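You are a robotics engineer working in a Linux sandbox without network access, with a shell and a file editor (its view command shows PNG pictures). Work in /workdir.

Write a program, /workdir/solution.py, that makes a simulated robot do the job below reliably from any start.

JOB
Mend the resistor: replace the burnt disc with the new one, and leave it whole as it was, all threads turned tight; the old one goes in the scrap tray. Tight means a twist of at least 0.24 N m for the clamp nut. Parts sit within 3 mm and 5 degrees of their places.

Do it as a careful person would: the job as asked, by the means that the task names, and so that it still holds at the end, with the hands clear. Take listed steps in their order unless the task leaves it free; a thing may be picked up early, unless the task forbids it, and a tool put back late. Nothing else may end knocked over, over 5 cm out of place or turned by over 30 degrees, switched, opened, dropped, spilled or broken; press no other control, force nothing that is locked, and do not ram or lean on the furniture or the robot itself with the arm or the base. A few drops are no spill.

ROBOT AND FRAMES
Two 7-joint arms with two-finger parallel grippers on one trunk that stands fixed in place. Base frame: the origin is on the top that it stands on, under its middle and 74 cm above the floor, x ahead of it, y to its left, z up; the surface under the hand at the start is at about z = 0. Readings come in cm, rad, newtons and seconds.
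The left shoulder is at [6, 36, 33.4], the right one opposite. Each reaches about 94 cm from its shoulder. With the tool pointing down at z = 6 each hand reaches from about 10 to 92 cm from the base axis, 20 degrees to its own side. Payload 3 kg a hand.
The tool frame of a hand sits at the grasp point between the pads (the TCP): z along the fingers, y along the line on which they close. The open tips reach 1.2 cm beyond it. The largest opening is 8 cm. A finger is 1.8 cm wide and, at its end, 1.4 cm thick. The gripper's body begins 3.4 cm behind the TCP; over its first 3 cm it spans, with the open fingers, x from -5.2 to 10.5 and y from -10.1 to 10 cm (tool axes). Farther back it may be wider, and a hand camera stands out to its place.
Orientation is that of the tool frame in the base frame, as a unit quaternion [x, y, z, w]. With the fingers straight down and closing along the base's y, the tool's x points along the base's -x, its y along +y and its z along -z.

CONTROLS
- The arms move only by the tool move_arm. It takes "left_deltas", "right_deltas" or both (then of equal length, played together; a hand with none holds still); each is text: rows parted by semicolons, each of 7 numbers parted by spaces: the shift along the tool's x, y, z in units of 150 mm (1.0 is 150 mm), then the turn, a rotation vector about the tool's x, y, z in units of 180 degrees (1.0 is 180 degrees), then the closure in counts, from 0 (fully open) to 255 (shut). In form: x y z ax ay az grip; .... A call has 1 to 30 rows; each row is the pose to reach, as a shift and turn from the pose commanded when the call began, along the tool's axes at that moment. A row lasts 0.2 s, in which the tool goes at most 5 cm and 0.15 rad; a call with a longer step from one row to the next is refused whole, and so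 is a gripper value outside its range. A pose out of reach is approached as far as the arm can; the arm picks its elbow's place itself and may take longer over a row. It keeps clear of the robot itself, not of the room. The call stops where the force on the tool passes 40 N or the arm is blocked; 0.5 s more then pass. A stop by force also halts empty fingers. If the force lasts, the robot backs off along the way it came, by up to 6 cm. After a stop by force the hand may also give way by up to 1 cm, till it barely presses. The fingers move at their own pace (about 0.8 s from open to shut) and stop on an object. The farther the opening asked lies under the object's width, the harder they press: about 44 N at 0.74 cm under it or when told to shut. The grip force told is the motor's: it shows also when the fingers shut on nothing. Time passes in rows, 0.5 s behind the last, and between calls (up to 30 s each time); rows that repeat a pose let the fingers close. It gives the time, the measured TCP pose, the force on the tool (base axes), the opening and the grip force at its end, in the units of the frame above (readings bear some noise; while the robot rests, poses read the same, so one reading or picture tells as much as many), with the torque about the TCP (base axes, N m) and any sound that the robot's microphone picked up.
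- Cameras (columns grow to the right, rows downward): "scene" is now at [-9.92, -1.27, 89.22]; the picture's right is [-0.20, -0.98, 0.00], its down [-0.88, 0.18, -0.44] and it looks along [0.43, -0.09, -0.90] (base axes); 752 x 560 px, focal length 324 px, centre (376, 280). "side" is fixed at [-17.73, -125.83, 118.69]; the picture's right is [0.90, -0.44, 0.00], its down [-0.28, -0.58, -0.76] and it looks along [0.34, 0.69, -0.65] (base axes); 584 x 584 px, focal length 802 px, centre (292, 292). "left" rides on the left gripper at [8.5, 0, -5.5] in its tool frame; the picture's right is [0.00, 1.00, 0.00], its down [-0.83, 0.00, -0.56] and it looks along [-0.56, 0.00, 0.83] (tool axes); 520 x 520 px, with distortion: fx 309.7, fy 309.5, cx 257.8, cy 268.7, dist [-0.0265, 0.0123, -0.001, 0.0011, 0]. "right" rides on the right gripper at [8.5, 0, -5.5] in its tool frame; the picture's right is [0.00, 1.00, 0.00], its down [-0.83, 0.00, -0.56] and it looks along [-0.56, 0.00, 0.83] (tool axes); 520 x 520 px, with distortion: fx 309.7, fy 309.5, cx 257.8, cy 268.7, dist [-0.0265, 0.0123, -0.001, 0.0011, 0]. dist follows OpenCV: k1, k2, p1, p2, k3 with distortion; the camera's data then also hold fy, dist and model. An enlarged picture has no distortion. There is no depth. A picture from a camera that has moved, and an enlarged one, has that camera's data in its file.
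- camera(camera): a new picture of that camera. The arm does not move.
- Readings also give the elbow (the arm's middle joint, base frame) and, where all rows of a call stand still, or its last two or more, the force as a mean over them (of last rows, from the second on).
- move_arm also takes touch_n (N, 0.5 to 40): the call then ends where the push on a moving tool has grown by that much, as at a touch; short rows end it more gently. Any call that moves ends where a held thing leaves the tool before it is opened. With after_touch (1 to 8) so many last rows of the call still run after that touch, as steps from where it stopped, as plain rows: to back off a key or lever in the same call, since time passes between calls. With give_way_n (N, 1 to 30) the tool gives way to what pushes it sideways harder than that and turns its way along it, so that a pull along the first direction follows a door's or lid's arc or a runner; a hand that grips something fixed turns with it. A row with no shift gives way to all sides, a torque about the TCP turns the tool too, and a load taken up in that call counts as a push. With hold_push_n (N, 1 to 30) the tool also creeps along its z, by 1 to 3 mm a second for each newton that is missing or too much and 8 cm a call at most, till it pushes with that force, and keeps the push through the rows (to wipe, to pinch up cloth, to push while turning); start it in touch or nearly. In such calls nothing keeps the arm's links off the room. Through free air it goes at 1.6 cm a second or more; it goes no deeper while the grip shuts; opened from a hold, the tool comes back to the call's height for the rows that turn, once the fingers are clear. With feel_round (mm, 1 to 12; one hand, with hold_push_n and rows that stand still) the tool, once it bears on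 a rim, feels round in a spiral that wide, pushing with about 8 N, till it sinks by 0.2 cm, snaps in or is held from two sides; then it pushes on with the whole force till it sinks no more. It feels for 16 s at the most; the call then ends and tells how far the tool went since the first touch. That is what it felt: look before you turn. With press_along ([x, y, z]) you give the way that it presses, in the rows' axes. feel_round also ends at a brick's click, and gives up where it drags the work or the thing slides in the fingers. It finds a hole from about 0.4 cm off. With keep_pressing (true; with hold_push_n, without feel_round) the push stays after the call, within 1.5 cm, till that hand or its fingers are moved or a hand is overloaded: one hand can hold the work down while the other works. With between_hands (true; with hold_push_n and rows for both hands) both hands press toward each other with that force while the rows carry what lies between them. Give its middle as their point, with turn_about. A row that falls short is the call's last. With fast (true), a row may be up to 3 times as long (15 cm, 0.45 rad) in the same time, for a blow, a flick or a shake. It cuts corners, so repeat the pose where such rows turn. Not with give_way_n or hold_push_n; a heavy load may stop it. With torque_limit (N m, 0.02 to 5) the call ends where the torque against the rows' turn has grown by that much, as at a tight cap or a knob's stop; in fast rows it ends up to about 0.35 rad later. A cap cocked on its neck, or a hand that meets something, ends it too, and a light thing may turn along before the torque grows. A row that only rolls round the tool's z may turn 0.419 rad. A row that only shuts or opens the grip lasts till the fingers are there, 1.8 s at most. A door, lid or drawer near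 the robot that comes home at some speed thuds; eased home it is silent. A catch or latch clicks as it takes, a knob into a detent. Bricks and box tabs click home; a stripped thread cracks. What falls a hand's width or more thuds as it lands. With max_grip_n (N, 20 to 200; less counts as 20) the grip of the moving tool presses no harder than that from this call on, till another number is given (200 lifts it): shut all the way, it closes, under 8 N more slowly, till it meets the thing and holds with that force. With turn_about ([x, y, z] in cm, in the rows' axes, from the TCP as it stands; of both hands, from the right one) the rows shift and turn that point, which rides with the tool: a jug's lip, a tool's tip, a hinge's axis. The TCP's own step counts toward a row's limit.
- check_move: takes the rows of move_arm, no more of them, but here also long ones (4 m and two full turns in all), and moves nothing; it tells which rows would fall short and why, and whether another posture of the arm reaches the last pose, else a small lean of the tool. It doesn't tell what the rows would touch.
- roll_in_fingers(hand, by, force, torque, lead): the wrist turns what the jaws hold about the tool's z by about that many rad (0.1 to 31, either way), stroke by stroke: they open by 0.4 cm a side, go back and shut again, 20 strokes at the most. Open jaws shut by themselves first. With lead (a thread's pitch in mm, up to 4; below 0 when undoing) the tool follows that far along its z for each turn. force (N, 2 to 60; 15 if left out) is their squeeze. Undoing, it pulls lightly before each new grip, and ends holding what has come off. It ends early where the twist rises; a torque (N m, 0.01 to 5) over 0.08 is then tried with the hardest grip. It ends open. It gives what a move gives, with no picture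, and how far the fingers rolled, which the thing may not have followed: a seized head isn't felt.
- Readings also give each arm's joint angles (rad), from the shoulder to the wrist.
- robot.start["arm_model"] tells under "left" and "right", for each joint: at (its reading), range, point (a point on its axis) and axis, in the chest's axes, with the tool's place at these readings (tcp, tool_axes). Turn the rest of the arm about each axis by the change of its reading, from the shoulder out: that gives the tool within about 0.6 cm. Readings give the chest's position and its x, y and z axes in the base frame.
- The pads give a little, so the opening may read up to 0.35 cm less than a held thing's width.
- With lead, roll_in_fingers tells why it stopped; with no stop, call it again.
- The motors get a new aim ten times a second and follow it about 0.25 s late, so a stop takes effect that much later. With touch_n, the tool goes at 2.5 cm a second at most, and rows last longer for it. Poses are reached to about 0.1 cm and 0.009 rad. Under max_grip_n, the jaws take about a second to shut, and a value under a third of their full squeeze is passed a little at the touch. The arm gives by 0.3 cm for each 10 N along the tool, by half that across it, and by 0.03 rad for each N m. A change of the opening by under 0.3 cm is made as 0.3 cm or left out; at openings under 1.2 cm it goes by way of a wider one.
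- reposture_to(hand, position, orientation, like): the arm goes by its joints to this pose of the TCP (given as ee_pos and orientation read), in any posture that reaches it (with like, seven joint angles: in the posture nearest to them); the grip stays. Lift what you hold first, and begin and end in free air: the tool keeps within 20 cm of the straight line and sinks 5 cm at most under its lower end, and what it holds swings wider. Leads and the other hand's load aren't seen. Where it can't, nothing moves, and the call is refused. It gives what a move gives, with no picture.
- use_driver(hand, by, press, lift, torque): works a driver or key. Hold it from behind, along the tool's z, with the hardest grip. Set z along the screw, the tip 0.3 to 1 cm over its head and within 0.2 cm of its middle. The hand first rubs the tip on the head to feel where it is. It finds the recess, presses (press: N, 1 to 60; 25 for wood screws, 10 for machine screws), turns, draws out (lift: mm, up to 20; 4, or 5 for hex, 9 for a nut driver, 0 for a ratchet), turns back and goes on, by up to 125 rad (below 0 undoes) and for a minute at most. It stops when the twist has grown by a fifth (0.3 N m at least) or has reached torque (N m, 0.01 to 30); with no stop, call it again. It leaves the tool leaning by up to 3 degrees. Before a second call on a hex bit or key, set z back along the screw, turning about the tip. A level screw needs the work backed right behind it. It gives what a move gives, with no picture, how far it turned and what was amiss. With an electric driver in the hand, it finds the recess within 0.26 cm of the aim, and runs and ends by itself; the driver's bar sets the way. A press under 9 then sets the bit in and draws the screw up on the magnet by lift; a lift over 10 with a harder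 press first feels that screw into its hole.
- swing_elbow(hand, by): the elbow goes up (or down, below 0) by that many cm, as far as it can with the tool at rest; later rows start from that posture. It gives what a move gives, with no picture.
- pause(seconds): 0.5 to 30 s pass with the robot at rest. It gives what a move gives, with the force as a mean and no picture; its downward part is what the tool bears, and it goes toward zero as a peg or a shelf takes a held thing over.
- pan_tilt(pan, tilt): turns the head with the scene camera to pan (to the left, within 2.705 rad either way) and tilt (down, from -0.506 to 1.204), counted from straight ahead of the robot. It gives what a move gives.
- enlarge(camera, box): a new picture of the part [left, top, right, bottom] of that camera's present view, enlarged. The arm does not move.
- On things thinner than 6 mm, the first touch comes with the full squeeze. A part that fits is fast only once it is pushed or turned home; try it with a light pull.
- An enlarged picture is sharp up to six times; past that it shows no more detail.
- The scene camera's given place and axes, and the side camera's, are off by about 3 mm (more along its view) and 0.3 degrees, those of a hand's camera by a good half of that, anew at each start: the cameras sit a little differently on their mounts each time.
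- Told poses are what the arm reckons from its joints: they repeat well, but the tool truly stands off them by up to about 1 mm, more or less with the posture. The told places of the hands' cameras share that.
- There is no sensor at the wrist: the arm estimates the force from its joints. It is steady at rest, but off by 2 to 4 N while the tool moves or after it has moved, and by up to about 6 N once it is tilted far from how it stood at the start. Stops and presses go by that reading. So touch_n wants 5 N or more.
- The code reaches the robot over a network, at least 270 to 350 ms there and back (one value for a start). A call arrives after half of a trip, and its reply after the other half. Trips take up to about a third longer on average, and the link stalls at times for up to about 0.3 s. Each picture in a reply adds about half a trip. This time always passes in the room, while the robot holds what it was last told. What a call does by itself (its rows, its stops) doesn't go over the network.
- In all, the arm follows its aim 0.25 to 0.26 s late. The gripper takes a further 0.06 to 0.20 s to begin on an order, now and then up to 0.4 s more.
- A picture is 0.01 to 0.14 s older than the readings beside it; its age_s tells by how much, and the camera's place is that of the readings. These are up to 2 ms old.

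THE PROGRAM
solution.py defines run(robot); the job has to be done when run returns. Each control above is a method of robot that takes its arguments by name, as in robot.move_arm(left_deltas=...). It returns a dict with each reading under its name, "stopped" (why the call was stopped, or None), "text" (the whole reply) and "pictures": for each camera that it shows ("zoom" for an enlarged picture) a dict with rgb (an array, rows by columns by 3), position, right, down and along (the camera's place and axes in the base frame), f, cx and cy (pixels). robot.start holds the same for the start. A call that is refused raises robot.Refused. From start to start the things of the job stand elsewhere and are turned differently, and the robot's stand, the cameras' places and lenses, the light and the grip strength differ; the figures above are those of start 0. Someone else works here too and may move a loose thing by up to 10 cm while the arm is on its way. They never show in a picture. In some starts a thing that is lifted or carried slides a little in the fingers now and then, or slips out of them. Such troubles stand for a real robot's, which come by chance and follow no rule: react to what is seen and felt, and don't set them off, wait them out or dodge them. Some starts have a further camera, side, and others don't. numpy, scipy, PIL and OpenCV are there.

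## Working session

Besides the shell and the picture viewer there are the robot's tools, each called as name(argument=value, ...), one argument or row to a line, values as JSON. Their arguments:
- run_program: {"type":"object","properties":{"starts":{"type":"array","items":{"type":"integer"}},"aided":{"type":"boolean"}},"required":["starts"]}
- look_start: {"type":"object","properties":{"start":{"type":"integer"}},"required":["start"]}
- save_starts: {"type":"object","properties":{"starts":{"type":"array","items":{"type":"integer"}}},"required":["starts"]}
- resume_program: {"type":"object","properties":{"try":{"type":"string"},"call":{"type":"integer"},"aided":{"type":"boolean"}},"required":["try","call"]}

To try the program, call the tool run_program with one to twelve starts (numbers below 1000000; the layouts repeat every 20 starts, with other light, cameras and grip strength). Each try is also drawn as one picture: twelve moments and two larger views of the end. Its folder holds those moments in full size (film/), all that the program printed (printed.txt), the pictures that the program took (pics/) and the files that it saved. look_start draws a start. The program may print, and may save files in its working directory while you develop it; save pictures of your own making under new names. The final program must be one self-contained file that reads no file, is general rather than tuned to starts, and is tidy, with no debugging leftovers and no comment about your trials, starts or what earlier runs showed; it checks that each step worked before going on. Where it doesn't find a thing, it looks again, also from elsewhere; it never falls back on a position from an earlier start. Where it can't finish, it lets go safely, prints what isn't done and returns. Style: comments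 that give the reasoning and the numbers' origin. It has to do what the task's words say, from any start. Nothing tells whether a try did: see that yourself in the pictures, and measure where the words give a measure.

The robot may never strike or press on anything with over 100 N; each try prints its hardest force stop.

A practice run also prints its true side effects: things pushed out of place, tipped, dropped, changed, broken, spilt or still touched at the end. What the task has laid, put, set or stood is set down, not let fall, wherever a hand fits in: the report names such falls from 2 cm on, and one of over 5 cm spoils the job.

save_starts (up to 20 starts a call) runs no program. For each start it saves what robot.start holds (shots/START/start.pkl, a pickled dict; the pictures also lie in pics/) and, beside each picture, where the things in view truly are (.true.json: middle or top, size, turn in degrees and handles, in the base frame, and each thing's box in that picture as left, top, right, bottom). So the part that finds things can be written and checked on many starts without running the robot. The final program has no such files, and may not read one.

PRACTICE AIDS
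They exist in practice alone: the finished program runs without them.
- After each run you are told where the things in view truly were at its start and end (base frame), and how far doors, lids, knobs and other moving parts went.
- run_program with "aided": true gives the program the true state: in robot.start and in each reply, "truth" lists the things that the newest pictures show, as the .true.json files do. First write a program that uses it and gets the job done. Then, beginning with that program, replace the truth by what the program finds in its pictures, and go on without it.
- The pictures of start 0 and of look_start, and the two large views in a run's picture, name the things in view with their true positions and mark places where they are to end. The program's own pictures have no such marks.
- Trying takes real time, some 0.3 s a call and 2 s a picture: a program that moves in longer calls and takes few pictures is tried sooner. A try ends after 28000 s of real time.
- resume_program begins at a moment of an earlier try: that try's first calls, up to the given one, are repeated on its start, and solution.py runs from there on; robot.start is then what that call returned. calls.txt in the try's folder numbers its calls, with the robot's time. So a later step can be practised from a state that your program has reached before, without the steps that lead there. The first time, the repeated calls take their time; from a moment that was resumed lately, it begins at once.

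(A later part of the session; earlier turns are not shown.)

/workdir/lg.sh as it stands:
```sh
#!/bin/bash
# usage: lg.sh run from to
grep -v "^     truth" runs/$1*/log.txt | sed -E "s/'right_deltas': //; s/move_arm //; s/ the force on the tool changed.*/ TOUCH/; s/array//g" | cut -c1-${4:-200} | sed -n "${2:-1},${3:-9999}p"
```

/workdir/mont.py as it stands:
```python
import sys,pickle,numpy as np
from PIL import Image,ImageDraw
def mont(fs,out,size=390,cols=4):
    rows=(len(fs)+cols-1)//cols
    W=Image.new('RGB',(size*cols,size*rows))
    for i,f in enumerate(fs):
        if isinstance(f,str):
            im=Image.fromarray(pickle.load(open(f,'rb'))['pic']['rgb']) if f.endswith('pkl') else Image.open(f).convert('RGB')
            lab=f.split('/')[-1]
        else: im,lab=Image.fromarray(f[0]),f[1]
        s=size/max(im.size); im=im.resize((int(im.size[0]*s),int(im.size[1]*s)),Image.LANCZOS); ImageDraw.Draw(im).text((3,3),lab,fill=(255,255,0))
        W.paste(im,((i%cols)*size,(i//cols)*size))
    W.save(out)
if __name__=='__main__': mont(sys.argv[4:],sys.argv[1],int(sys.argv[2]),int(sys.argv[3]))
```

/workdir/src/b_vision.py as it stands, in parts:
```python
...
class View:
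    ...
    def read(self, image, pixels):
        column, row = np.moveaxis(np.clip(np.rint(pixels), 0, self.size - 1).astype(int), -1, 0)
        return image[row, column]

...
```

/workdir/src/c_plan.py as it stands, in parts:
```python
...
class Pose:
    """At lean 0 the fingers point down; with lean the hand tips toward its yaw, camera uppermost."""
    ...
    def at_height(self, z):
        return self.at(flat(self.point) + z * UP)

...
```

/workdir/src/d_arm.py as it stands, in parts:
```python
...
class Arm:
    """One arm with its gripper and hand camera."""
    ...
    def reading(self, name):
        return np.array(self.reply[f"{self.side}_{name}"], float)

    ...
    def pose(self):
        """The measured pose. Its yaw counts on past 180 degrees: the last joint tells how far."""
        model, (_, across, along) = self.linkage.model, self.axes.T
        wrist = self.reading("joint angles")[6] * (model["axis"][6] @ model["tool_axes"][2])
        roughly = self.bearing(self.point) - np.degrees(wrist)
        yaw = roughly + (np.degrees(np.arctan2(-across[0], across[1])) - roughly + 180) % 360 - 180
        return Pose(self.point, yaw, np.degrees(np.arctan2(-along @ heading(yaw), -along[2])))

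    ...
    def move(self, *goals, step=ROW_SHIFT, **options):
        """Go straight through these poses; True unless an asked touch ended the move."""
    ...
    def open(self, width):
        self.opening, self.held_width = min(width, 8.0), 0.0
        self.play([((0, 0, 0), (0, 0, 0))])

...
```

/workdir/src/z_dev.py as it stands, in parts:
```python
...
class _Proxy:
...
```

```bash
cd /workdir && ./lg.sh 011 150 236 220; ls runs/011_start0 runs/011_start0/film; ls runs
```

```text
park(top disc)
free_spot(top disc, -0.05088385980200664)
   free_spot -> Pose(point=([46.01, 12.39,  2.15]), yaw=np.float64(-25.455201468830673), lean=np.float64(-0.05088385980200664))
  #77 183.1 {'12 rows'} p[46.06, 12.52, 3.75] F[0.2, 0.0, -1.1] Tz 0.24 w4.3 j[ 0.75  0.7   0.13  1.89 -0.16  0.56  1.43]  
set_down(top disc, Pose(point=([46.01, 12.39,  2.15]), yaw=np.float64(-25.455201468830673), lean=np.float64(-0.05088385980200664)))
  #78 185.8 {'9 rows', 'touch_n': 6.0} p[46.06, 12.46, 2.14] F[0.6, 0.1, -0.9] Tz 0.02 w4.3 j[ 0.75  0.73  0.12  1.87 -0.16  0.55  1.42] stopped in row 9 (right hand): TOUCH
  #79 187.0 {'1 rows'} p[46.06, 12.37, 2.14] F[-0.6, -0.1, -1.1] Tz 0.08 w5.6 j[ 0.76  0.73  0.12  1.87 -0.15  0.55  1.43]  
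  #80 188.4 {'2 rows'} p[45.99, 12.41, 9.11] F[0.2, -0.2, 0.6] Tz 0.06 w5.6 j[ 0.74  0.58  0.14  1.91 -0.13  0.66  1.41]  
sight(top disc, [46.01 12.39  2.15], 1.5)
  #81 enlarge {'camera': 'right', 'box': [177, 178, 340, 342]}
     fits [([46.116, 12.373, -0.039], np.float64(0.97)), ([46.258, 12.377, -0.008], np.float64(0.42))]
   sight -> [46.12 12.37 -0.04]
burnt_is_on_top()
   burnt_is_on_top -> False
bring(upper fin, mat)
lift_off(upper fin)
pose_at_rod(upper fin, 10.799999999999999)
   pose_at_rod -> Pose(point=([31.28, -5.74, 12.45]), yaw=np.float64(-25.455201468830673), lean=50.0)
  #82 192.3 {'11 rows'} p[31.23, -5.74, 22.51] F[0.8, -1.6, -0.8] Tz 0.07 w7.4 j[ 0.38 -0.01  0.18  2.44  0.73  1.35  0.59]  
measure_rod()
fit_stack(1.0)
  #83 enlarge {'camera': 'right', 'box': [188, 306, 326, 444]}
     fits [([31.066, -5.637, -0.007], np.float64(0.99)), ([30.419, -5.64, -0.0], np.float64(0.17))]
   -> Fit(base=([31.07, -5.64, -0.01]), axis=([0., 0., 1.]), share=np.float64(0.9924242424242424))
     refine [31.053, -5.661, -0.0] [0.0, 0.0, 1.0] 0.92
   rod [31.053, -5.661, 0.0]
close_on(upper fin, Pose(point=([31.32, -5.79, 12.45]), yaw=np.float64(-25.427918949639405), lean=50.0))
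  #84 194.3 {'2 rows'} p[31.36, -5.81, 14.15] F[1.9, -0.3, -0.6] Tz 0.2 w7.4 j[0.39 0.19 0.19 2.45 0.75 1.17 0.49]  
  #85 195.8 {'1 rows', 'touch_n': 6.0} p[31.29, -5.83, 12.43] F[1.7, -1.5, 0.3] Tz 0.14 w7.4 j[0.4  0.23 0.19 2.44 0.76 1.14 0.47]  
  #86 197.8 {'1 rows'} p[31.32, -5.76, 12.47] F[1.7, -0.4, -0.2] Tz 0.18 w5.26 j[0.4  0.24 0.19 2.44 0.76 1.14 0.47]  
   close_on -> True
  #87 201.4 {'2 rows', 'touch_n': 8.0} p[31.29, -5.81, 19.27] F[1.8, 0.1, -2.5] Tz 0.23 w5.26 j[0.38 0.06 0.19 2.45 0.74 1.28 0.55]  
   lift_off -> True
park(upper fin)
free_spot(upper fin, 50.00256119270118)
   free_spot -> Pose(point=([19.18,  0.61,  1.65]), yaw=np.float64(64.45082598004254), lean=np.float64(50.00256119270118))
  #88 206.4 {'18 rows'} p[19.2, 0.59, 3.01] F[-0.2, -0.7, -0.3] Tz 0.13 w5.26 j[ 0.78  0.68  0.41  2.07 -0.18  1.33  0.23]  
set_down(upper fin, Pose(point=([19.18,  0.61,  1.65]), yaw=np.float64(64.45082598004254), lean=np.float64(50.00256119270118)))
  #89 208.8 {'8 rows', 'touch_n': 6.0} p[19.17, 0.63, 1.64] F[1.1, 1.9, -1.4] Tz 0.19 w5.26 j[ 0.79  0.71  0.4   2.06 -0.19  1.31  0.24] stopped in row 8 (right hand): TOUCH
  #90 210.1 {'1 rows'} p[19.17, 0.63, 1.64] F[1.2, 1.6, -1.7] Tz 0.2 w6.66 j[ 0.79  0.71  0.4   2.06 -0.19  1.31  0.24]  
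  #91 211.4 {'2 rows'} p[19.17, 0.54, 8.72] F[1.0, 1.3, -1.1] Tz 0.23 w6.66 j[ 0.74  0.54  0.46  2.11 -0.13  1.42  0.2 ]  
sight(upper fin, [19.18  0.61  1.65], 1.5)
  #92 enlarge {'camera': 'right', 'box': [172, 297, 343, 468]}
     fits [([19.047, 0.285, -0.057], np.float64(1.0)), ([19.042, 0.284, -0.047], np.float64(0.98))]
   sight -> [19.05  0.29 -0.06]
burnt_is_on_top()
pose_at_rod(middle disc, 8.600000000000001)
   pose_at_rod -> Pose(point=([31.18, -5.39, 10.5 ]), yaw=np.float64(64.45082598004254), lean=50.0)
  #93 214.5 {'8 rows'} p[31.19, -5.36, 22.44] F[-0.7, 0.9, -1.7] Tz 0.23 w6.36 j[ 0.57  0.26  0.41  2.07 -0.19  1.71 -0.05]  
measure_rod()
fit_stack(1.0)
  #94 enlarge {'camera': 'right', 'box': [194, 307, 323, 436]}
     fits [([31.094, -5.614, -0.006], np.float64(0.99)), ([31.056, -5.216, -0.0], np.float64(0.28))]
   -> Fit(base=([31.09, -5.61, -0.01]), axis=([0., 0., 1.]), share=np.float64(0.9871382636655949))
     refine [31.079, -5.615, -0.0] [0.0, 0.0, 1.0] 0.95
   rod [31.079, -5.615, 0.0]
   burnt_is_on_top -> True
bring(burnt disc, tray)
lift_off(burnt disc)
pose_at_rod(burnt disc, 8.600000000000001)
   pose_at_rod -> Pose(point=([31.21, -5.34, 10.5 ]), yaw=np.float64(64.46505443342845), lean=50.0)
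measure_rod()
fit_stack(1.0)
  #95 enlarge {'camera': 'right', 'box': [194, 308, 323, 437]}
     fits [([31.097, -5.607, -0.007], np.float64(0.98)), ([31.077, -5.2, 0.0], np.float64(0.27))]
   -> Fit(base=([31.1 , -5.61, -0.01]), axis=([0., 0., 1.]), share=np.float64(0.9839228295819936))
     refine [31.083, -5.608, -0.0] [0.0, 0.0, 1.0] 0.93
   rod [31.083, -5.608, 0.0]
close_on(burnt disc, Pose(point=([31.21, -5.34, 10.5 ]), yaw=np.float64(64.19131270829615), lean=50.0))
  #96 217.3 {'3 rows'} p[31.16, -5.33, 12.93] F[1.0, 1.3, -1.8] Tz 0.23 w6.36 j[ 0.58  0.45  0.38  2.09 -0.25  1.53  0.01]  
  #97 219.1 {'1 rows', 'touch_n': 6.0} p[31.24, -5.32, 10.64] F[1.2, 1.2, -1.5] Tz 0.11 w6.36 j[ 0.59  0.49  0.37  2.09 -0.27  1.48  0.03]  
  #98 221.1 {'1 rows'} p[31.22, -5.33, 10.64] F[1.2, 1.3, -1.8] Tz 0.12 w4.3 j[ 0.59  0.49  0.37  2.09 -0.27  1.48  0.03]  
   close_on -> True
  #99 225.4 {'2 rows', 'touch_n': 8.0} p[31.31, -5.3, 19.48] F[1.6, -0.1, -1.9] Tz 0.19 w4.3 j[ 0.57  0.31  0.4   2.08 -0.21  1.65 -0.03]  
   lift_off -> True
scrap(burnt disc)
  #100 228.0 {'8 rows'} p[39.71, -26.26, 14.68] F[0.3, -0.5, -1.1] Tz 0.16 w4.3 j[ 0.26  0.13  0.16  2.44 -0.32  1.25 -0.23]  
  #101 enlarge {'camera': 'right', 'box': [85, 50, 433, 399]}
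  #102 230.2 {'4 rows'} p[32.89, -34.54, 6.18] F[0.4, 1.8, -2.3] Tz 0.16 w4.3 j[ 0.18  0.18  0.06  2.72 -0.51  0.91 -0.17]  
set_down(burnt disc, Pose(point=([ 32.89, -34.67,   2.7 ]), yaw=np.float64(49.46685495956443), lean=40.0))
  #103 233.8 {'15 rows', 'touch_n': 6.0} p[32.87, -34.67, 2.77] F[-0.7, 0.5, -2.2] Tz 0.29 w4.3 j[ 0.18  0.31  0.04  2.69 -0.56  0.83 -0.11] stopped in row 14 (right hand): TOUCH
  #104 235.2 {'1 rows'} p[32.88, -34.66, 2.79] F[-0.6, 0.4, -1.5] Tz 0.29 w5.6 j[ 0.18  0.31  0.04  2.69 -0.56  0.83 -0.11]  
  #105 236.4 {'2 rows'} p[32.92, -34.66, 9.74] F[0.6, 1.2, -2.2] Tz 0.21 w5.6 j[ 0.18  0.06  0.07  2.74 -0.46  1.   -0.22]  
sight(burnt disc, [ 32.89 -34.67   2.7 ], 1.5)
  #106 enlarge {'camera': 'right', 'box': [184, 280, 333, 429]}
     fits [([32.802, -34.68, 0.402], np.float64(1.0)), ([32.484, -34.694, 0.401], np.float64(0.35))]
   sight -> [ 32.8  -34.68   0.4 ]
runs/011_start0:
calls.txt
film
film.png
log.txt
p003.pkl
p005.pkl
p007.pkl
p010.pkl
p058.pkl
p060.pkl
p069.pkl
p071.pkl
p072.pkl
p081.pkl
p083.pkl
p092.pkl
p094.pkl
p095.pkl
p101.pkl
p106.pkl
p108.pkl
p114.pkl
p120.pkl
p126.pkl
p132.pkl
p138.pkl
p144.pkl
p150.pkl
pics
printed.txt
solution.py

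runs/011_start0/film:
00_0s.png
01_22s.png
02_45s.png
03_65s.png
04_85s.png
05_106s.png
06_135s.png
07_165s.png
08_196s.png
09_230s.png
10_271s.png
11_311s.png
002_start0
003_start0
004_start0
005_start0
006_start0
007_start0
008_start0
009_start0
010_start0
011_start0
```

```bash
cd /workdir && python3 mont.py /tmp/m.png 600 3 runs/011_start0/p108.pkl runs/011_start0/film/10_271s.png runs/011_start0/film/11_311s.png; python3 -c "
import json
d=json.load(open('shots/0/pics/000_scene.true.json')) if False else None
"; ls shots/0 shots/0/pics; grep -m1 -A1 '#110' runs/011_start0/log.txt; cat runs/011_start0/printed.txt | tail -30
```

```text
shots/0:
pics
start.pkl

shots/0/pics:
000_left.json
000_left.png
000_left.true.json
000_right.json
000_right.png
000_right.true.json
000_scene.json
000_scene.png
000_scene.true.json
000_side.json
000_side.png
000_side.true.json
  #110 246.2 move_arm {'right_deltas': '1 rows', 'touch_n': 6.0} p[33.76, 28.25, 2.64] F[2.6, -0.2, 0.5] Tz 0.2 w6.4 j[0.76 1.2  0.35 1.09 0.46 1.31 0.93] stopped in row 1 (right hand): the force on the tool changed by as much as was asked; the commanded pose now lies on the row's line, as far along as the tool got 
     truth blue disc [31.1, -5.6, 6.1] -91.0 t0; cooling fin [31.1, -5.6, 7.9] -91.0 t0; new disc [33.5, 28.4, 1.5] 18.0 t0; cooling fin [19.0, 0.3, 0.7] -3.0 t0; blue disc [46.1, 12.4, 1.1] -93.0 t0; brass pressure plate [28.1, 15.3, 0.6] -99.0 t0; clamp nut [37.1, 12.4, 1.0] 155.0 t0; burnt disc [32.8, -34.7, 1.5] -106.0 t0; spares dish [33.5, 28.4, 0.8] -72.0 t0; resistor foot [31.0, -5.6, 8.5] -91.0 t0
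#10 t=24 bring clamp nut -> mat
#58 t=138 bring pressure plate -> mat
#71 t=165 bring top disc -> mat
#81 t=188 bring upper fin -> mat
#94 t=214 bring burnt disc -> tray
#106 t=236 bring new disc -> rod
Not done: the new disc did not get to the rod.
end #154 t=311
```

View /tmp/m.png

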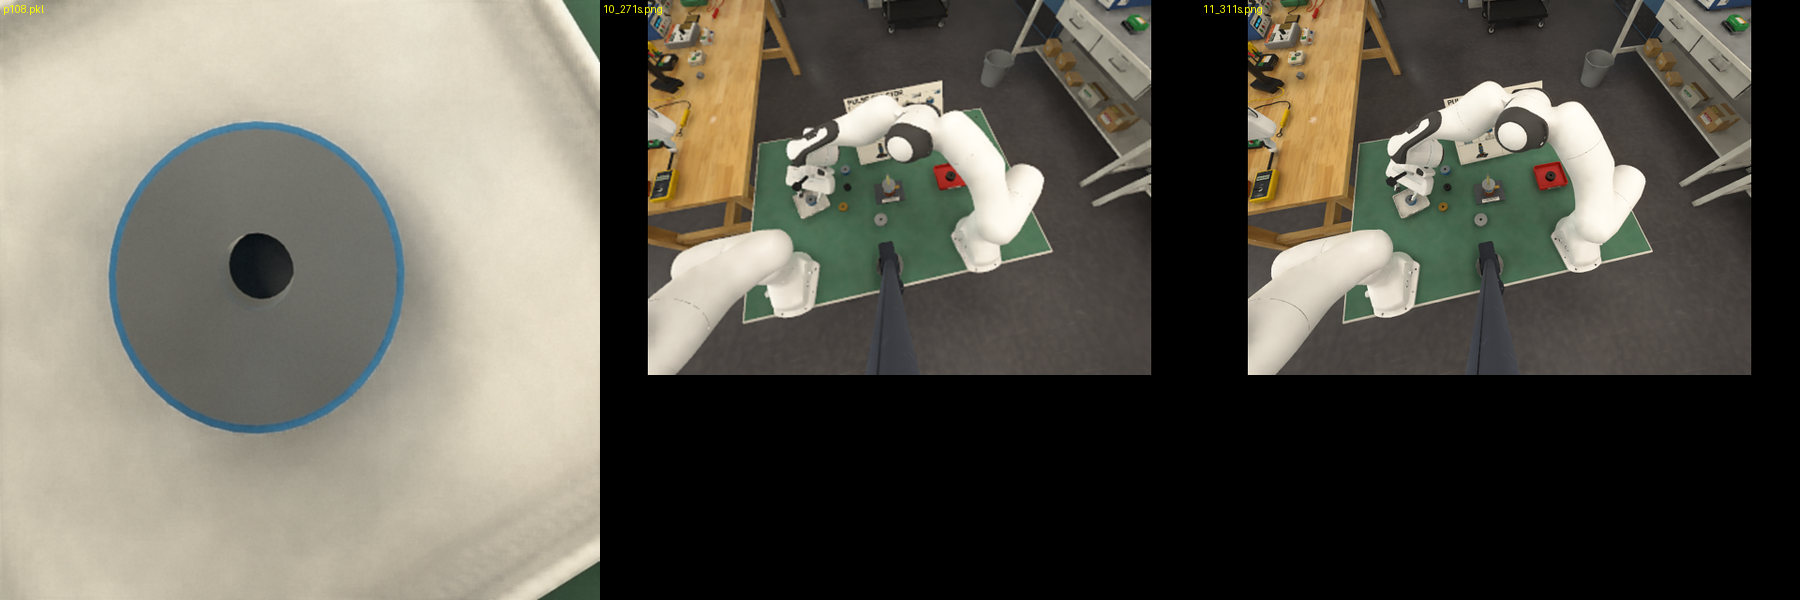

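```bash
cd /workdir && cat > src/t_probe.py <<'EOF'

def run(robot):
    robot = _Proxy(robot)
    import pickle
    st = pickle.load(open("/workdir/shots/0/start.pkl", "rb")) if False else None
    arm = Arm.__new__(Arm)
    arm.robot, arm.side, arm.reply = robot, "right", robot.start
    arm.opening, arm.held_width = 6.4, 0.0
    class L: model = dict(point=np.array([[6, -36, 0.]]), axis=np.array([[0, 0, -1.]] * 7), tool_axes=np.array([[0, 0, -1.]] * 3))
    arm.linkage = L
    print(arm.pose)
    yaw = arm.pose.yaw
    def probe(x, y, yaw, lean, z0, z1):
        arm.move(Pose(np.array([x, y, z0]), yaw, lean))
        free = arm.move(Pose(np.array([x, y, z1]), yaw, lean), step=0.3, touch_n=6)
        print("probe", x, y, round(yaw), lean, "free" if free else "touch", arm.point, arm.reading("force"), arm.reading("ft_torque"))
        return free
    def up(z): arm.move(arm.pose.at_height(z))
    for lean in (50, 45, 40, 55):
        probe(33.8, 28.24, yaw, lean, 4.5, 1.5)
        if lean == 50:
            robot.enlarge(camera="side", box=[330, 120, 500, 290])
            robot.camera(camera="side")
        up(6)
    up(14)
    for lean in (50, 60, 65, 70, 80):
        probe(20, 14, 60, lean, 9, 1.0)
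        up(10)
EOF
cat src/a_head.py src/b_vision.py src/c_plan.py src/d_arm.py src/e_job.py src/z_dev.py src/t_probe.py > solution.py; grep -m1 -n "#107" runs/011_start0/log.txt | cut -c1-100; sed -n 105,109p runs/011_start0/calls.txt | cut -c1-150
```

```text
345:  #107 242.3 move_arm {'right_deltas': '21 rows'} p[34.08, 28.98, 9.07] F[2.0, 0.8, -1.6] Tz 0.3
105 236.4 s move_arm
106 236.8 s enlarge
107 242.3 s move_arm
108 242.6 s enlarge
109 244.1 s move_arm
```

```bash
cd /workdir && python3 - <<'EOF'
s=open('src/t_probe.py').read()
s=s.replace("""    up(14)
    for lean in (50, 60, 65, 70, 80):
        probe(20, 14, 60, lean, 9, 1.0)
        up(10)
""","""    up(25)
    arm.move(Pose(np.array([30, 0, 30.]), yaw, 30))
    arm.side = "left"
    L.model["point"] = np.array([[6, 36, 0.]])
    print(arm.pose)
    for lean in (50, 56, 62, 70, 78):
        probe(38, 52, 0, lean, 7, 1.0)
        up(8)
""")
open('src/t_probe.py','w').write(s)
EOF
cat src/a_head.py src/b_vision.py src/c_plan.py src/d_arm.py src/e_job.py src/z_dev.py src/t_probe.py > solution.py
```

```text
(no output)
```

resume_program(
  try="011_start0",
  call=107,
)

```text
start 0: the program ran to its end; ended at 290 s after 31 calls; force stops 0; side effects: none; picture: runs/012_start0/film.png
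truly, at the start (base frame, cm): blue disc middle [31.0, -5.5, 6.1], turned -90.0 degrees; cooling fin middle [31.0, -5.5, 7.9], turned -90.0 degrees; new disc middle [33.5, 28.3, 1.5], turned 18.0 degrees; cooling fin middle [31.0, -5.5, 11.5], turned -90.0 degrees; blue disc middle [31.0, -5.5, 13.3], turned -90.0 degrees; brass pressure plate middle [31.0, -5.5, 15.0], turned -90.0 degrees; clamp nut middle [31.0, -5.5, 16.5], turned -90.0 degrees; burnt disc middle [31.0, -5.5, 9.7], turned -90.0 degrees; pulse scrap top [33.0, -34.5, 0.4], turned -90.0 degrees; leaflet middle [58.9, -15.3, 13.3], turned -86.0 degrees; scrap tray middle [33.0, -34.5, 1.5], turned -90.0 degrees
truly, at the end (base frame, cm): blue disc middle [31.1, -5.6, 6.1], turned -91.0 degrees; cooling fin middle [31.1, -5.6, 7.9], turned -91.0 degrees; new disc middle [33.7, 28.6, 1.5], turned 18.0 degrees; cooling fin middle [19.0, 0.3, 0.7], turned -3.0 degrees; blue disc middle [46.1, 12.4, 1.1], turned -93.0 degrees; brass pressure plate middle [28.1, 15.3, 0.6], turned -99.0 degrees; clamp nut middle [37.1, 12.4, 1.0], turned 155.0 degrees; burnt disc middle [32.8, -34.7, 1.5], turned -106.0 degrees; pulse scrap top [33.0, -34.5, 0.4], turned -90.0 degrees; spares dish middle [33.7, 28.6, 0.8], turned -72.0 degrees; resistor foot middle [31.0, -5.6, 8.5], turned -91.0 degrees; leaflet middle [58.9, -15.3, 13.3], turned -86.0 degrees
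Pose(point=array([34.07, 28.99,  9.06]), yaw=np.float64(-10.426068620363424), lean=np.float64(49.872780857773094))
probe 33.8 28.24 -10 50 touch [33.93 28.24  2.67] [2.  0.2 0.3] [-0.06  0.19  0.18]
probe 33.8 28.24 -10 45 touch [33.83 28.3   2.02] [ 1.2 -0.9  0.2] [0.22 0.06 0.18]
probe 33.8 28.24 -10 40 touch [33.83 28.32  1.91] [ 2.3 -1.   0.2] [0.27 0.05 0.23]
probe 33.8 28.24 -10 55 touch [33.89 28.28  3.18] [ 2.6 -0.6  1.9] [-0.06  0.05  0.17]
Pose(point=array([35.97, 53.92, 43.99]), yaw=np.float64(0.0), lean=np.float64(0.0))
probe 38 52 0 50 touch [37.98 52.07  5.58] [2.7 0.9 1.4] [-0.13  0.3  -0.01]
probe 38 52 0 56 touch [38.05 52.    5.82] [3.3 1.3 1.5] [-0.32  0.07  0.22]
probe 38 52 0 62 touch [38.02 51.97  6.06] [2.1 0.9 2.8] [-0.27 -0.26  0.  ]
probe 38 52 0 70 touch [38.03 52.01  6.29] [ 2.6 -1.   2. ] [-0.1   0.05  0.01]
probe 38 52 0 78 touch [37.98 52.02  7.08] [ 1.9 -0.3  5.7] [ 0.07 -0.63 -0.03]
```

```bash
cd /workdir && ./lg.sh 012 1 60 260; ls runs/012_start0/pics
```

```text
  #1 243.6 {'2 rows'} p[33.83, 28.22, 4.58] F[0.6, 0.1, -0.3] Tz 0.19 w6.4 j[0.75 1.17 0.36 1.1  0.46 1.33 0.94]  
  #2 246.3 {'11 rows', 'touch_n': 6} p[33.93, 28.24, 2.67] F[2.0, 0.2, 0.3] Tz 0.18 w6.4 j[0.76 1.21 0.36 1.07 0.45 1.32 0.92] stopped in row 10 (right hand): TOUCH
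  #3 enlarge {'camera': 'side', 'box': [330, 120, 500, 290]}
  #4 camera {'camera': 'side'}
  #5 248.7 {'1 rows'} p[33.81, 28.25, 5.94] F[1.3, 0.0, -1.3] Tz 0.21 w6.4 j[0.74 1.14 0.36 1.12 0.46 1.34 0.94]  
  #6 249.9 {'1 rows'} p[33.79, 28.2, 4.52] F[1.0, -0.6, -1.2] Tz 0.22 w6.4 j[0.78 1.11 0.34 1.18 0.43 1.25 0.95]  
  #7 253.2 {'11 rows', 'touch_n': 6} p[33.83, 28.3, 2.02] F[1.2, -0.9, 0.2] Tz 0.18 w6.4 j[0.79 1.17 0.33 1.14 0.42 1.24 0.94] stopped in row 11 (right hand): TOUCH
  #8 254.3 {'1 rows'} p[33.83, 28.23, 5.95] F[0.9, 0.5, -1.3] Tz 0.32 w6.4 j[0.77 1.08 0.34 1.2  0.43 1.25 0.95]  
  #9 255.3 {'1 rows'} p[33.88, 28.24, 4.55] F[1.2, 0.6, -0.5] Tz 0.33 w6.4 j[0.8  1.07 0.31 1.23 0.4  1.19 0.96]  
  #10 258.6 {'11 rows', 'touch_n': 6} p[33.83, 28.32, 1.91] F[2.3, -1.0, 0.2] Tz 0.23 w6.4 j[0.81 1.12 0.3  1.2  0.39 1.16 0.96] stopped in row 11 (right hand): TOUCH
  #11 259.6 {'1 rows'} p[33.75, 28.23, 5.91] F[0.5, 1.4, -1.8] Tz 0.31 w6.4 j[0.8  1.03 0.31 1.26 0.4  1.18 0.98]  
  #12 260.9 {'2 rows'} p[33.76, 28.26, 4.6] F[1.6, 0.3, -2.1] Tz 0.22 w6.4 j[0.73 1.23 0.39 1.03 0.48 1.41 0.93]  
  #13 263.2 {'11 rows', 'touch_n': 6} p[33.89, 28.28, 3.18] F[2.6, -0.6, 1.9] Tz 0.17 w6.4 j[0.74 1.26 0.38 1.01 0.47 1.4  0.93] stopped in row 7 (right hand): TOUCH
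  #14 264.2 {'1 rows'} p[33.84, 28.17, 5.97] F[2.6, 0.8, -0.2] Tz 0.22 w6.4 j[0.72 1.2  0.39 1.06 0.48 1.41 0.94]  
  #15 266.1 {'5 rows'} p[33.83, 28.21, 25.05] F[2.1, -0.7, -1.4] Tz 0.26 w6.4 j[0.66 0.89 0.45 1.14 0.53 1.57 1.1 ]  
  #16 268.5 {'7 rows'} p[30.11, -0.05, 29.87] F[0.2, 1.4, -0.2] Tz 0.15 w6.4 j[ 0.42 -0.15  0.37  2.31  0.5   1.33  0.74]  
  #17 271.2 {'left_deltas': '9 rows'} p[37.96, 51.99, 6.95] F[1.4, 0.0, 1.3] Tz -0.1 w6.4 j[ 0.02  0.48 -0.34  2.26 -0.12  1.26 -0.27]  
  #18 273.4 {'left_deltas': '20 rows', 'touch_n': 6} p[37.98, 52.07, 5.58] F[2.7, 0.9, 1.4] Tz -0.01 w6.4 j[ 0.01  0.51 -0.34  2.26 -0.11  1.23 -0.27] stopped in row 7 (left hand): TOUCH
  #19 274.4 {'left_deltas': '1 rows'} p[37.96, 52.03, 7.98] F[2.3, 2.1, -0.4] Tz 0.15 w6.4 j[ 0.02  0.45 -0.35  2.27 -0.13  1.28 -0.27]  
  #20 275.4 {'left_deltas': '1 rows'} p[37.99, 52.01, 7.02] F[3.0, 0.0, 1.9] Tz 0.07 w6.4 j[ 0.02  0.54 -0.34  2.19 -0.13  1.37 -0.27]  
  #21 277.5 {'left_deltas': '21 rows', 'touch_n': 6} p[38.05, 52.0, 5.82] F[3.3, 1.3, 1.5] Tz 0.22 w6.4 j[ 0.02  0.57 -0.33  2.18 -0.12  1.35 -0.27] stopped in row 6 (left hand): TOUCH
  #22 278.5 {'left_deltas': '1 rows'} p[37.99, 52.01, 8.06] F[2.5, 0.2, 3.1] Tz -0.14 w6.4 j[ 0.02  0.52 -0.34  2.19 -0.13  1.4  -0.27]  
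  #23 279.5 {'left_deltas': '1 rows'} p[38.05, 52.03, 6.98] F[4.0, 1.3, 0.3] Tz 0.12 w6.4 j[ 0.02  0.61 -0.33  2.12 -0.13  1.48 -0.27]  
  #24 281.4 {'left_deltas': '20 rows', 'touch_n': 6} p[38.02, 51.97, 6.06] F[2.1, 0.9, 2.8] Tz 0.0 w6.4 j[ 0.02  0.63 -0.32  2.11 -0.13  1.46 -0.27] stopped in row 5 (left hand): TOUCH
  #25 282.6 {'left_deltas': '1 rows'} p[38.04, 51.97, 8.02] F[2.0, 0.9, 1.8] Tz -0.08 w6.4 j[ 0.02  0.58 -0.33  2.12 -0.14  1.5  -0.27]  
  #26 283.8 {'left_deltas': '2 rows'} p[38.03, 52.02, 6.98] F[3.6, 0.9, 0.5] Tz 0.05 w6.4 j[ 0.02  0.7  -0.32  2.01 -0.14  1.63 -0.27]  
  #27 285.5 {'left_deltas': '20 rows', 'touch_n': 6} p[38.03, 52.01, 6.29] F[2.6, -1.0, 2.0] Tz 0.01 w6.4 j[ 0.01  0.72 -0.31  2.   -0.13  1.62 -0.28] stopped in row 4 (left hand): TOUCH
  #28 286.5 {'left_deltas': '1 rows'} p[38.05, 52.04, 8.1] F[2.6, -0.5, -0.5] Tz -0.2 w6.4 j[ 0.02  0.68 -0.32  2.02 -0.14  1.65 -0.28]  
  #29 287.6 {'left_deltas': '1 rows'} p[37.93, 52.01, 7.04] F[2.7, 1.1, 3.0] Tz 0.1 w6.4 j[ 0.02  0.78 -0.31  1.93 -0.15  1.74 -0.28]  
  #30 289.0 {'left_deltas': '21 rows', 'touch_n': 6} p[37.98, 52.02, 7.08] F[1.9, -0.3, 5.7] Tz -0.03 w6.4 j[ 0.02  0.78 -0.31  1.93 -0.15  1.75 -0.29] stopped in row 2 (left hand): TOUCH
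  #31 290.1 {'left_deltas': '1 rows'} p[37.98, 52.02, 7.97] F[3.4, -0.3, 0.9] Tz -0.01 w6.4 j[ 0.02  0.77 -0.31  1.93 -0.16  1.78 -0.29]  
139_zoom.json
139_zoom.png
140_side.json
140_side.png
```

```bash
cd /workdir && ls runs/012_start0/film && python3 mont.py /tmp/m.png 640 3 runs/012_start0/pics/139_zoom.png runs/012_start0/pics/140_side.png runs/012_start0/film/11_*.png
```

```text
00_0s.png
01_22s.png
02_45s.png
03_65s.png
04_85s.png
05_106s.png
06_128s.png
07_157s.png
08_186s.png
09_217s.png
10_259s.png
11_290s.png
```

View /tmp/m.png

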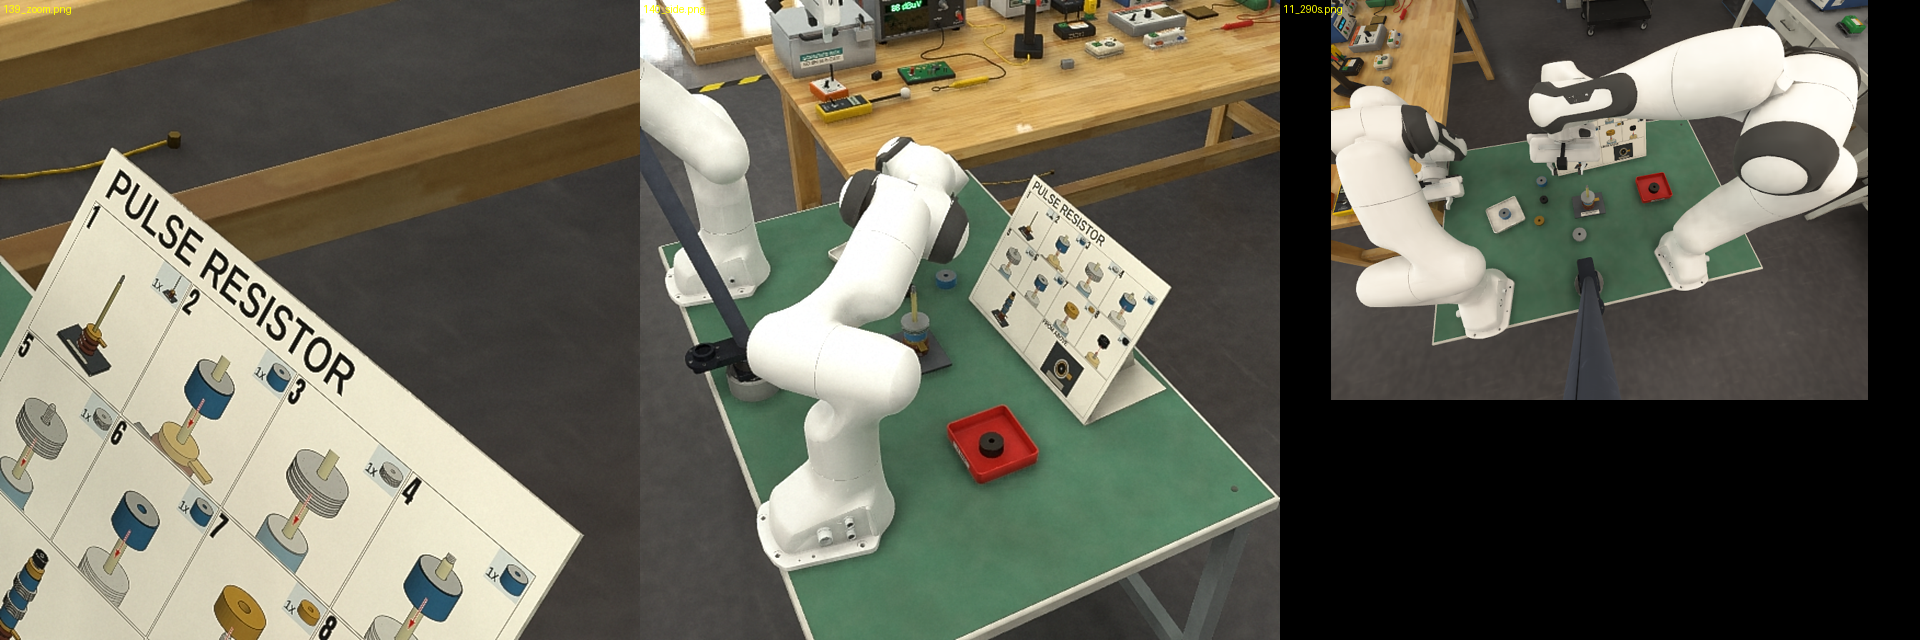

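```bash
cd /workdir && python3 - <<'EOF'
s=open('src/t_probe.py').read()
i=s.index("    for lean in (50, 45")
s=s[:i]+"""    up(25)
    arm.move(Pose(np.array([30, 0, 30.]), yaw, 30))
    arm.side = "left"
    L.model["point"] = np.array([[6, 36, 0.]])
    def fall(x, y, yaw, lean, z0, z1, n, step):
        arm.move(Pose(np.array([x, y, z0]), yaw, lean))
        for _ in range(4):
            free = arm.move(Pose(np.array([x, y, z1]), yaw, lean), step=step, touch_n=n)
            print("fall", x, y, round(yaw), lean, n, step, "free" if free else "touch", arm.point, arm.reading("force"))
            if free: break
    fall(38, 52, 0, 50, 15, 9, 6, 0.3)
    fall(38, 52, 0, 50, 7, 1, 6, 0.3)
    fall(38, 52, 0, 50, 7, 1, 8, 0.3)
    fall(38, 52, 0, 50, 7, 1, 6, 4)
    up(8)
    for lean in (56, 62, 70, 78):
        fall(38, 52, 0, lean, 7, 1, 10, 0.3)
        up(8)
"""
open('src/t_probe.py','w').write(s)
EOF
cat src/a_head.py src/b_vision.py src/c_plan.py src/d_arm.py src/e_job.py src/z_dev.py src/t_probe.py > solution.py
```

```text
(no output)
```

resume_program(
  try="011_start0",
  call=107,
)

```text
start 0: the program ran to its end; ended at 309 s after 44 calls; force stops 0; side effects: none; picture: runs/013_start0/film.png
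truly, at the start (base frame, cm): blue disc middle [31.0, -5.5, 6.1], turned -90.0 degrees; cooling fin middle [31.0, -5.5, 7.9], turned -90.0 degrees; new disc middle [33.5, 28.3, 1.5], turned 18.0 degrees; cooling fin middle [31.0, -5.5, 11.5], turned -90.0 degrees; blue disc middle [31.0, -5.5, 13.3], turned -90.0 degrees; brass pressure plate middle [31.0, -5.5, 15.0], turned -90.0 degrees; clamp nut middle [31.0, -5.5, 16.5], turned -90.0 degrees; burnt disc middle [31.0, -5.5, 9.7], turned -90.0 degrees; pulse scrap top [33.0, -34.5, 0.4], turned -90.0 degrees; leaflet middle [58.9, -15.3, 13.3], turned -86.0 degrees; scrap tray middle [33.0, -34.5, 1.5], turned -90.0 degrees
truly, at the end (base frame, cm): blue disc middle [31.1, -5.6, 6.1], turned -91.0 degrees; cooling fin middle [31.1, -5.6, 7.9], turned -91.0 degrees; new disc middle [33.5, 28.3, 1.5], turned 18.0 degrees; cooling fin middle [19.0, 0.3, 0.7], turned -3.0 degrees; blue disc middle [46.1, 12.4, 1.1], turned -93.0 degrees; brass pressure plate middle [28.1, 15.3, 0.6], turned -99.0 degrees; clamp nut middle [37.1, 12.4, 1.0], turned 155.0 degrees; burnt disc middle [32.8, -34.7, 1.5], turned -106.0 degrees; pulse scrap top [33.0, -34.5, 0.4], turned -90.0 degrees; spares dish middle [33.5, 28.3, 0.8], turned -72.0 degrees; resistor foot middle [31.0, -5.6, 8.5], turned -91.0 degrees; leaflet middle [58.9, -15.3, 13.3], turned -86.0 degrees
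Pose(point=array([34.07, 28.99,  9.06]), yaw=np.float64(-10.426068620363424), lean=np.float64(49.872780857773094))
fall 38 52 0 50 6 0.3 free [38.11 52.    9.02] [1.7 0.9 1. ]
fall 38 52 0 50 6 0.3 touch [37.94 52.04  5.56] [1.5 0.8 0.9]
fall 38 52 0 50 6 0.3 touch [37.96 52.05  5.56] [2.6 1.  2.5]
fall 38 52 0 50 6 0.3 touch [37.94 52.06  5.53] [2.3 0.1 1.8]
fall 38 52 0 50 6 0.3 touch [37.94 52.07  5.53] [2.1 1.3 1.5]
fall 38 52 0 50 8 0.3 touch [37.97 51.97  5.61] [3.5 0.  2.7]
fall 38 52 0 50 8 0.3 touch [38.   51.99  5.62] [2.1 0.  3.6]
fall 38 52 0 50 8 0.3 touch [38.01 52.    5.63] [0.8 0.9 4.6]
fall 38 52 0 50 8 0.3 touch [38.03 52.02  5.62] [1.5 1.5 2.8]
fall 38 52 0 50 6 4 touch [37.94 51.98  5.6 ] [1.5 0.9 2.9]
fall 38 52 0 50 6 4 touch [37.92 51.99  5.58] [2.1 0.6 2.4]
fall 38 52 0 50 6 4 touch [37.9  52.    5.57] [2.7 0.  1.3]
fall 38 52 0 50 6 4 touch [37.9  52.    5.58] [2.6 1.9 0.6]
fall 38 52 0 56 10 0.3 touch [37.98 52.04  5.73] [1.8 1.7 4.3]
fall 38 52 0 56 10 0.3 touch [37.97 52.04  5.8 ] [ 2.2 -0.1  3.8]
fall 38 52 0 56 10 0.3 touch [38.   52.01  5.8 ] [1.9 1.4 4.1]
fall 38 52 0 56 10 0.3 touch [37.99 52.04  5.81] [ 2.1 -0.3  1.8]
fall 38 52 0 62 10 0.3 touch [38.04 52.    6.01] [2.6 0.6 1.9]
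fall 38 52 0 62 10 0.3 touch [38.08 52.01  6.03] [1.6 0.8 3.5]
fall 38 52 0 62 10 0.3 touch [38.06 52.04  6.04] [ 2.7 -0.1  2.4]
fall 38 52 0 62 10 0.3 touch [38.01 52.07  6.05] [1.9 0.1 5. ]
fall 38 52 0 70 10 0.3 touch [37.93 51.99  6.27] [2.6 0.2 2.6]
fall 38 52 0 70 10 0.3 touch [37.94 51.98  6.29] [2.5 0.2 3.5]
fall 38 52 0 70 10 0.3 touch [37.95 51.98  6.28] [2.1 2.1 3. ]
fall 38 52 0 70 10 0.3 touch [37.94 52.01  6.31] [2.1 0.4 4.3]
fall 38 52 0 78 10 0.3 touch [38.08 52.03  6.97] [ 3.4 -0.6  1.4]
fall 38 52 0 78 10 0.3 touch [38.06 52.02  6.88] [2.5 0.2 5.1]
fall 38 52 0 78 10 0.3 touch [38.08 52.02  6.87] [3.6 0.  3.7]
fall 38 52 0 78 10 0.3 touch [38.14 51.97  6.86] [3.5 0.4 2.4]
```

```bash
cd /workdir && python3 - <<'EOF'
s=open('src/t_probe.py').read()
i=s.index("    fall(38, 52, 0, 50, 15")
s=s[:i]+"""    fall(38, 52, 0, 50, 7, 1, 8, 0.3)
    robot.camera(camera="left")
    robot.enlarge(camera="side", box=[100, 100, 340, 300])
    robot.enlarge(camera="scene", box=[50, 150, 270, 350])
    up(10)
    for lean in (50, 56, 62, 70, 78):
        probe(34, 47, 0, lean, 9, 1)
        up(10)
"""
open('src/t_probe.py','w').write(s)
EOF
cat src/a_head.py src/b_vision.py src/c_plan.py src/d_arm.py src/e_job.py src/z_dev.py src/t_probe.py > solution.py
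```

```text
(no output)
```

resume_program(
  try="011_start0",
  call=107,
)

```text
start 0: the program ran to its end; ended at 289 s after 26 calls; force stops 0; side effects: none; picture: runs/014_start0/film.png
truly, at the start (base frame, cm): blue disc middle [31.0, -5.5, 6.1], turned -90.0 degrees; cooling fin middle [31.0, -5.5, 7.9], turned -90.0 degrees; new disc middle [33.5, 28.3, 1.5], turned 18.0 degrees; cooling fin middle [31.0, -5.5, 11.5], turned -90.0 degrees; blue disc middle [31.0, -5.5, 13.3], turned -90.0 degrees; brass pressure plate middle [31.0, -5.5, 15.0], turned -90.0 degrees; clamp nut middle [31.0, -5.5, 16.5], turned -90.0 degrees; burnt disc middle [31.0, -5.5, 9.7], turned -90.0 degrees; pulse scrap top [33.0, -34.5, 0.4], turned -90.0 degrees; leaflet middle [58.9, -15.3, 13.3], turned -86.0 degrees; scrap tray middle [33.0, -34.5, 1.5], turned -90.0 degrees
truly, at the end (base frame, cm): blue disc middle [31.1, -5.6, 6.1], turned -91.0 degrees; cooling fin middle [31.1, -5.6, 7.9], turned -91.0 degrees; new disc middle [33.5, 28.3, 1.5], turned 18.0 degrees; cooling fin middle [19.0, 0.3, 0.7], turned -3.0 degrees; blue disc middle [46.1, 12.4, 1.1], turned -93.0 degrees; brass pressure plate middle [28.1, 15.3, 0.6], turned -99.0 degrees; clamp nut middle [37.1, 12.4, 1.0], turned 155.0 degrees; burnt disc middle [32.8, -34.7, 1.5], turned -106.0 degrees; pulse scrap top [33.0, -34.5, 0.4], turned -90.0 degrees; spares dish middle [33.5, 28.3, 0.8], turned -72.0 degrees; resistor foot middle [31.0, -5.6, 8.5], turned -91.0 degrees; leaflet middle [58.9, -15.3, 13.3], turned -86.0 degrees
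Pose(point=array([34.07, 28.99,  9.06]), yaw=np.float64(-10.426068620363424), lean=np.float64(49.872780857773094))
fall 38 52 0 50 8 0.3 touch [38.01 52.05  5.55] [2.4 0.4 2.5]
fall 38 52 0 50 8 0.3 touch [38.03 52.04  5.58] [1.7 1.  4. ]
fall 38 52 0 50 8 0.3 touch [38.01 52.06  5.61] [0.5 0.9 3.7]
fall 38 52 0 50 8 0.3 touch [38.02 52.07  5.62] [2.5 1.2 3.8]
probe 34 47 0 50 touch [33.99 47.03  3.72] [3.1 0.8 2.6] [-0.23  0.01 -0.01]
probe 34 47 0 56 touch [34.04 47.01  4.39] [1.6 2.  0.7] [-0.29 -0.01  0.31]
probe 34 47 0 62 touch [34.05 47.06  5.1 ] [2.9 0.  1.1] [-0.18 -0.06  0.07]
probe 34 47 0 70 touch [34.02 47.02  5.93] [ 2.7 -0.4  1.4] [-0.36 -0.07 -0.2 ]
probe 34 47 0 78 touch [34.02 46.95  6.75] [2.8 0.  4.9] [ 0.17 -0.35  0.03]
```

```bash
cd /workdir && python3 mont.py /tmp/m.png 640 3 runs/014_start0/pics/*.png
```

```text
(no output)
```

View /tmp/m.png

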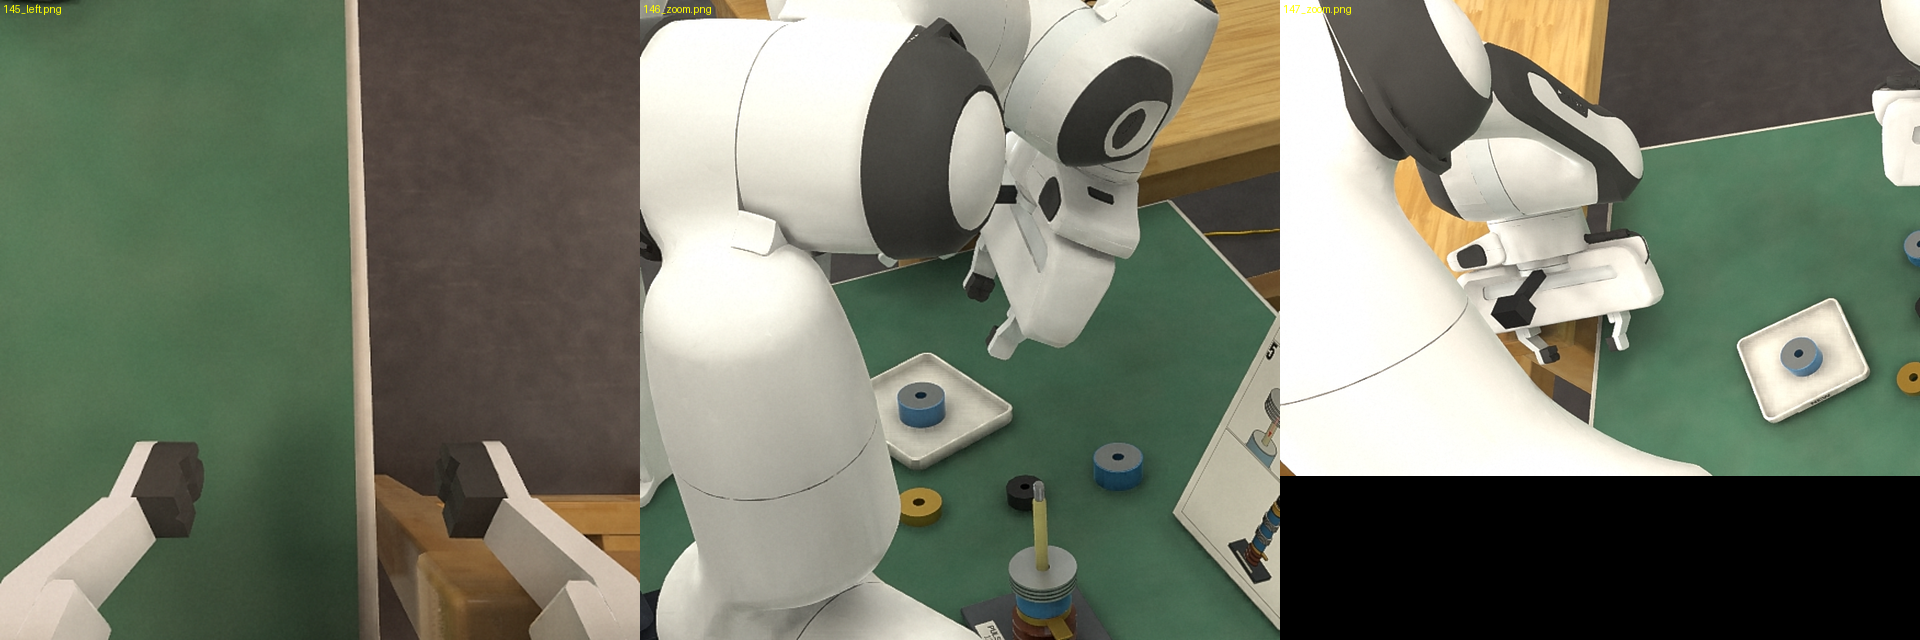

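```bash
cd /workdir && python3 - <<'EOF'
s=open('src/t_probe.py').read()
i=s.index("    fall(38, 52, 0, 50, 7")
s=s[:i]+"""    arm.move(Pose(np.array([49, 35, 20.]), 0, 50))
    for lean in (50, 56, 62, 68, 74):
        probe(49, 35, 0, lean, 6, 0.5)
        up(7)
    up(12)
    arm.move(Pose(np.array([45, 45, 12.]), 0, 0))
    arm.open(0)
    for y in (45, 49, 51, 53, 55, 57):
        probe(45, y, 0, 0, 9, 0.5)
        up(10)
"""
open('src/t_probe.py','w').write(s)
EOF
cat src/a_head.py src/b_vision.py src/c_plan.py src/d_arm.py src/e_job.py src/z_dev.py src/t_probe.py > solution.py
cat > /tmp/edges.py <<'EOF'
import pickle, numpy as np, cv2
from PIL import Image
ims=[]
for k in range(20):
    p=pickle.load(open(f'/workdir/shots/{k}/start.pkl','rb'))['pictures']['scene']
    xs=np.arange(95,-25,-0.4); ys=np.arange(80,-80,-0.4)
    P=np.stack(np.broadcast_arrays(xs[:,None],ys[None,:],0.0),-1)-np.array(p['position'])
    u=p['cx']+p['f']*(P@np.array(p['right']))/(P@np.array(p['along'])); v=p['cy']+p['f']*(P@np.array(p['down']))/(P@np.array(p['along']))
    im=cv2.remap(np.asarray(p['rgb']),u.astype('f4'),v.astype('f4'),cv2.INTER_LINEAR).copy()
    for y in (-50,0,50): im[:,int((80-y)/0.4)]=(255,255,0)
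    for x in (0,70): im[int((95-x)/0.4)]=(255,255,0)
    ims.append(im)
Image.fromarray(np.vstack([np.hstack(ims[i:i+5]) for i in range(0,20,5)])).save('/tmp/m.png')
EOF
python3 /tmp/edges.py
```

```text
(no output)
```

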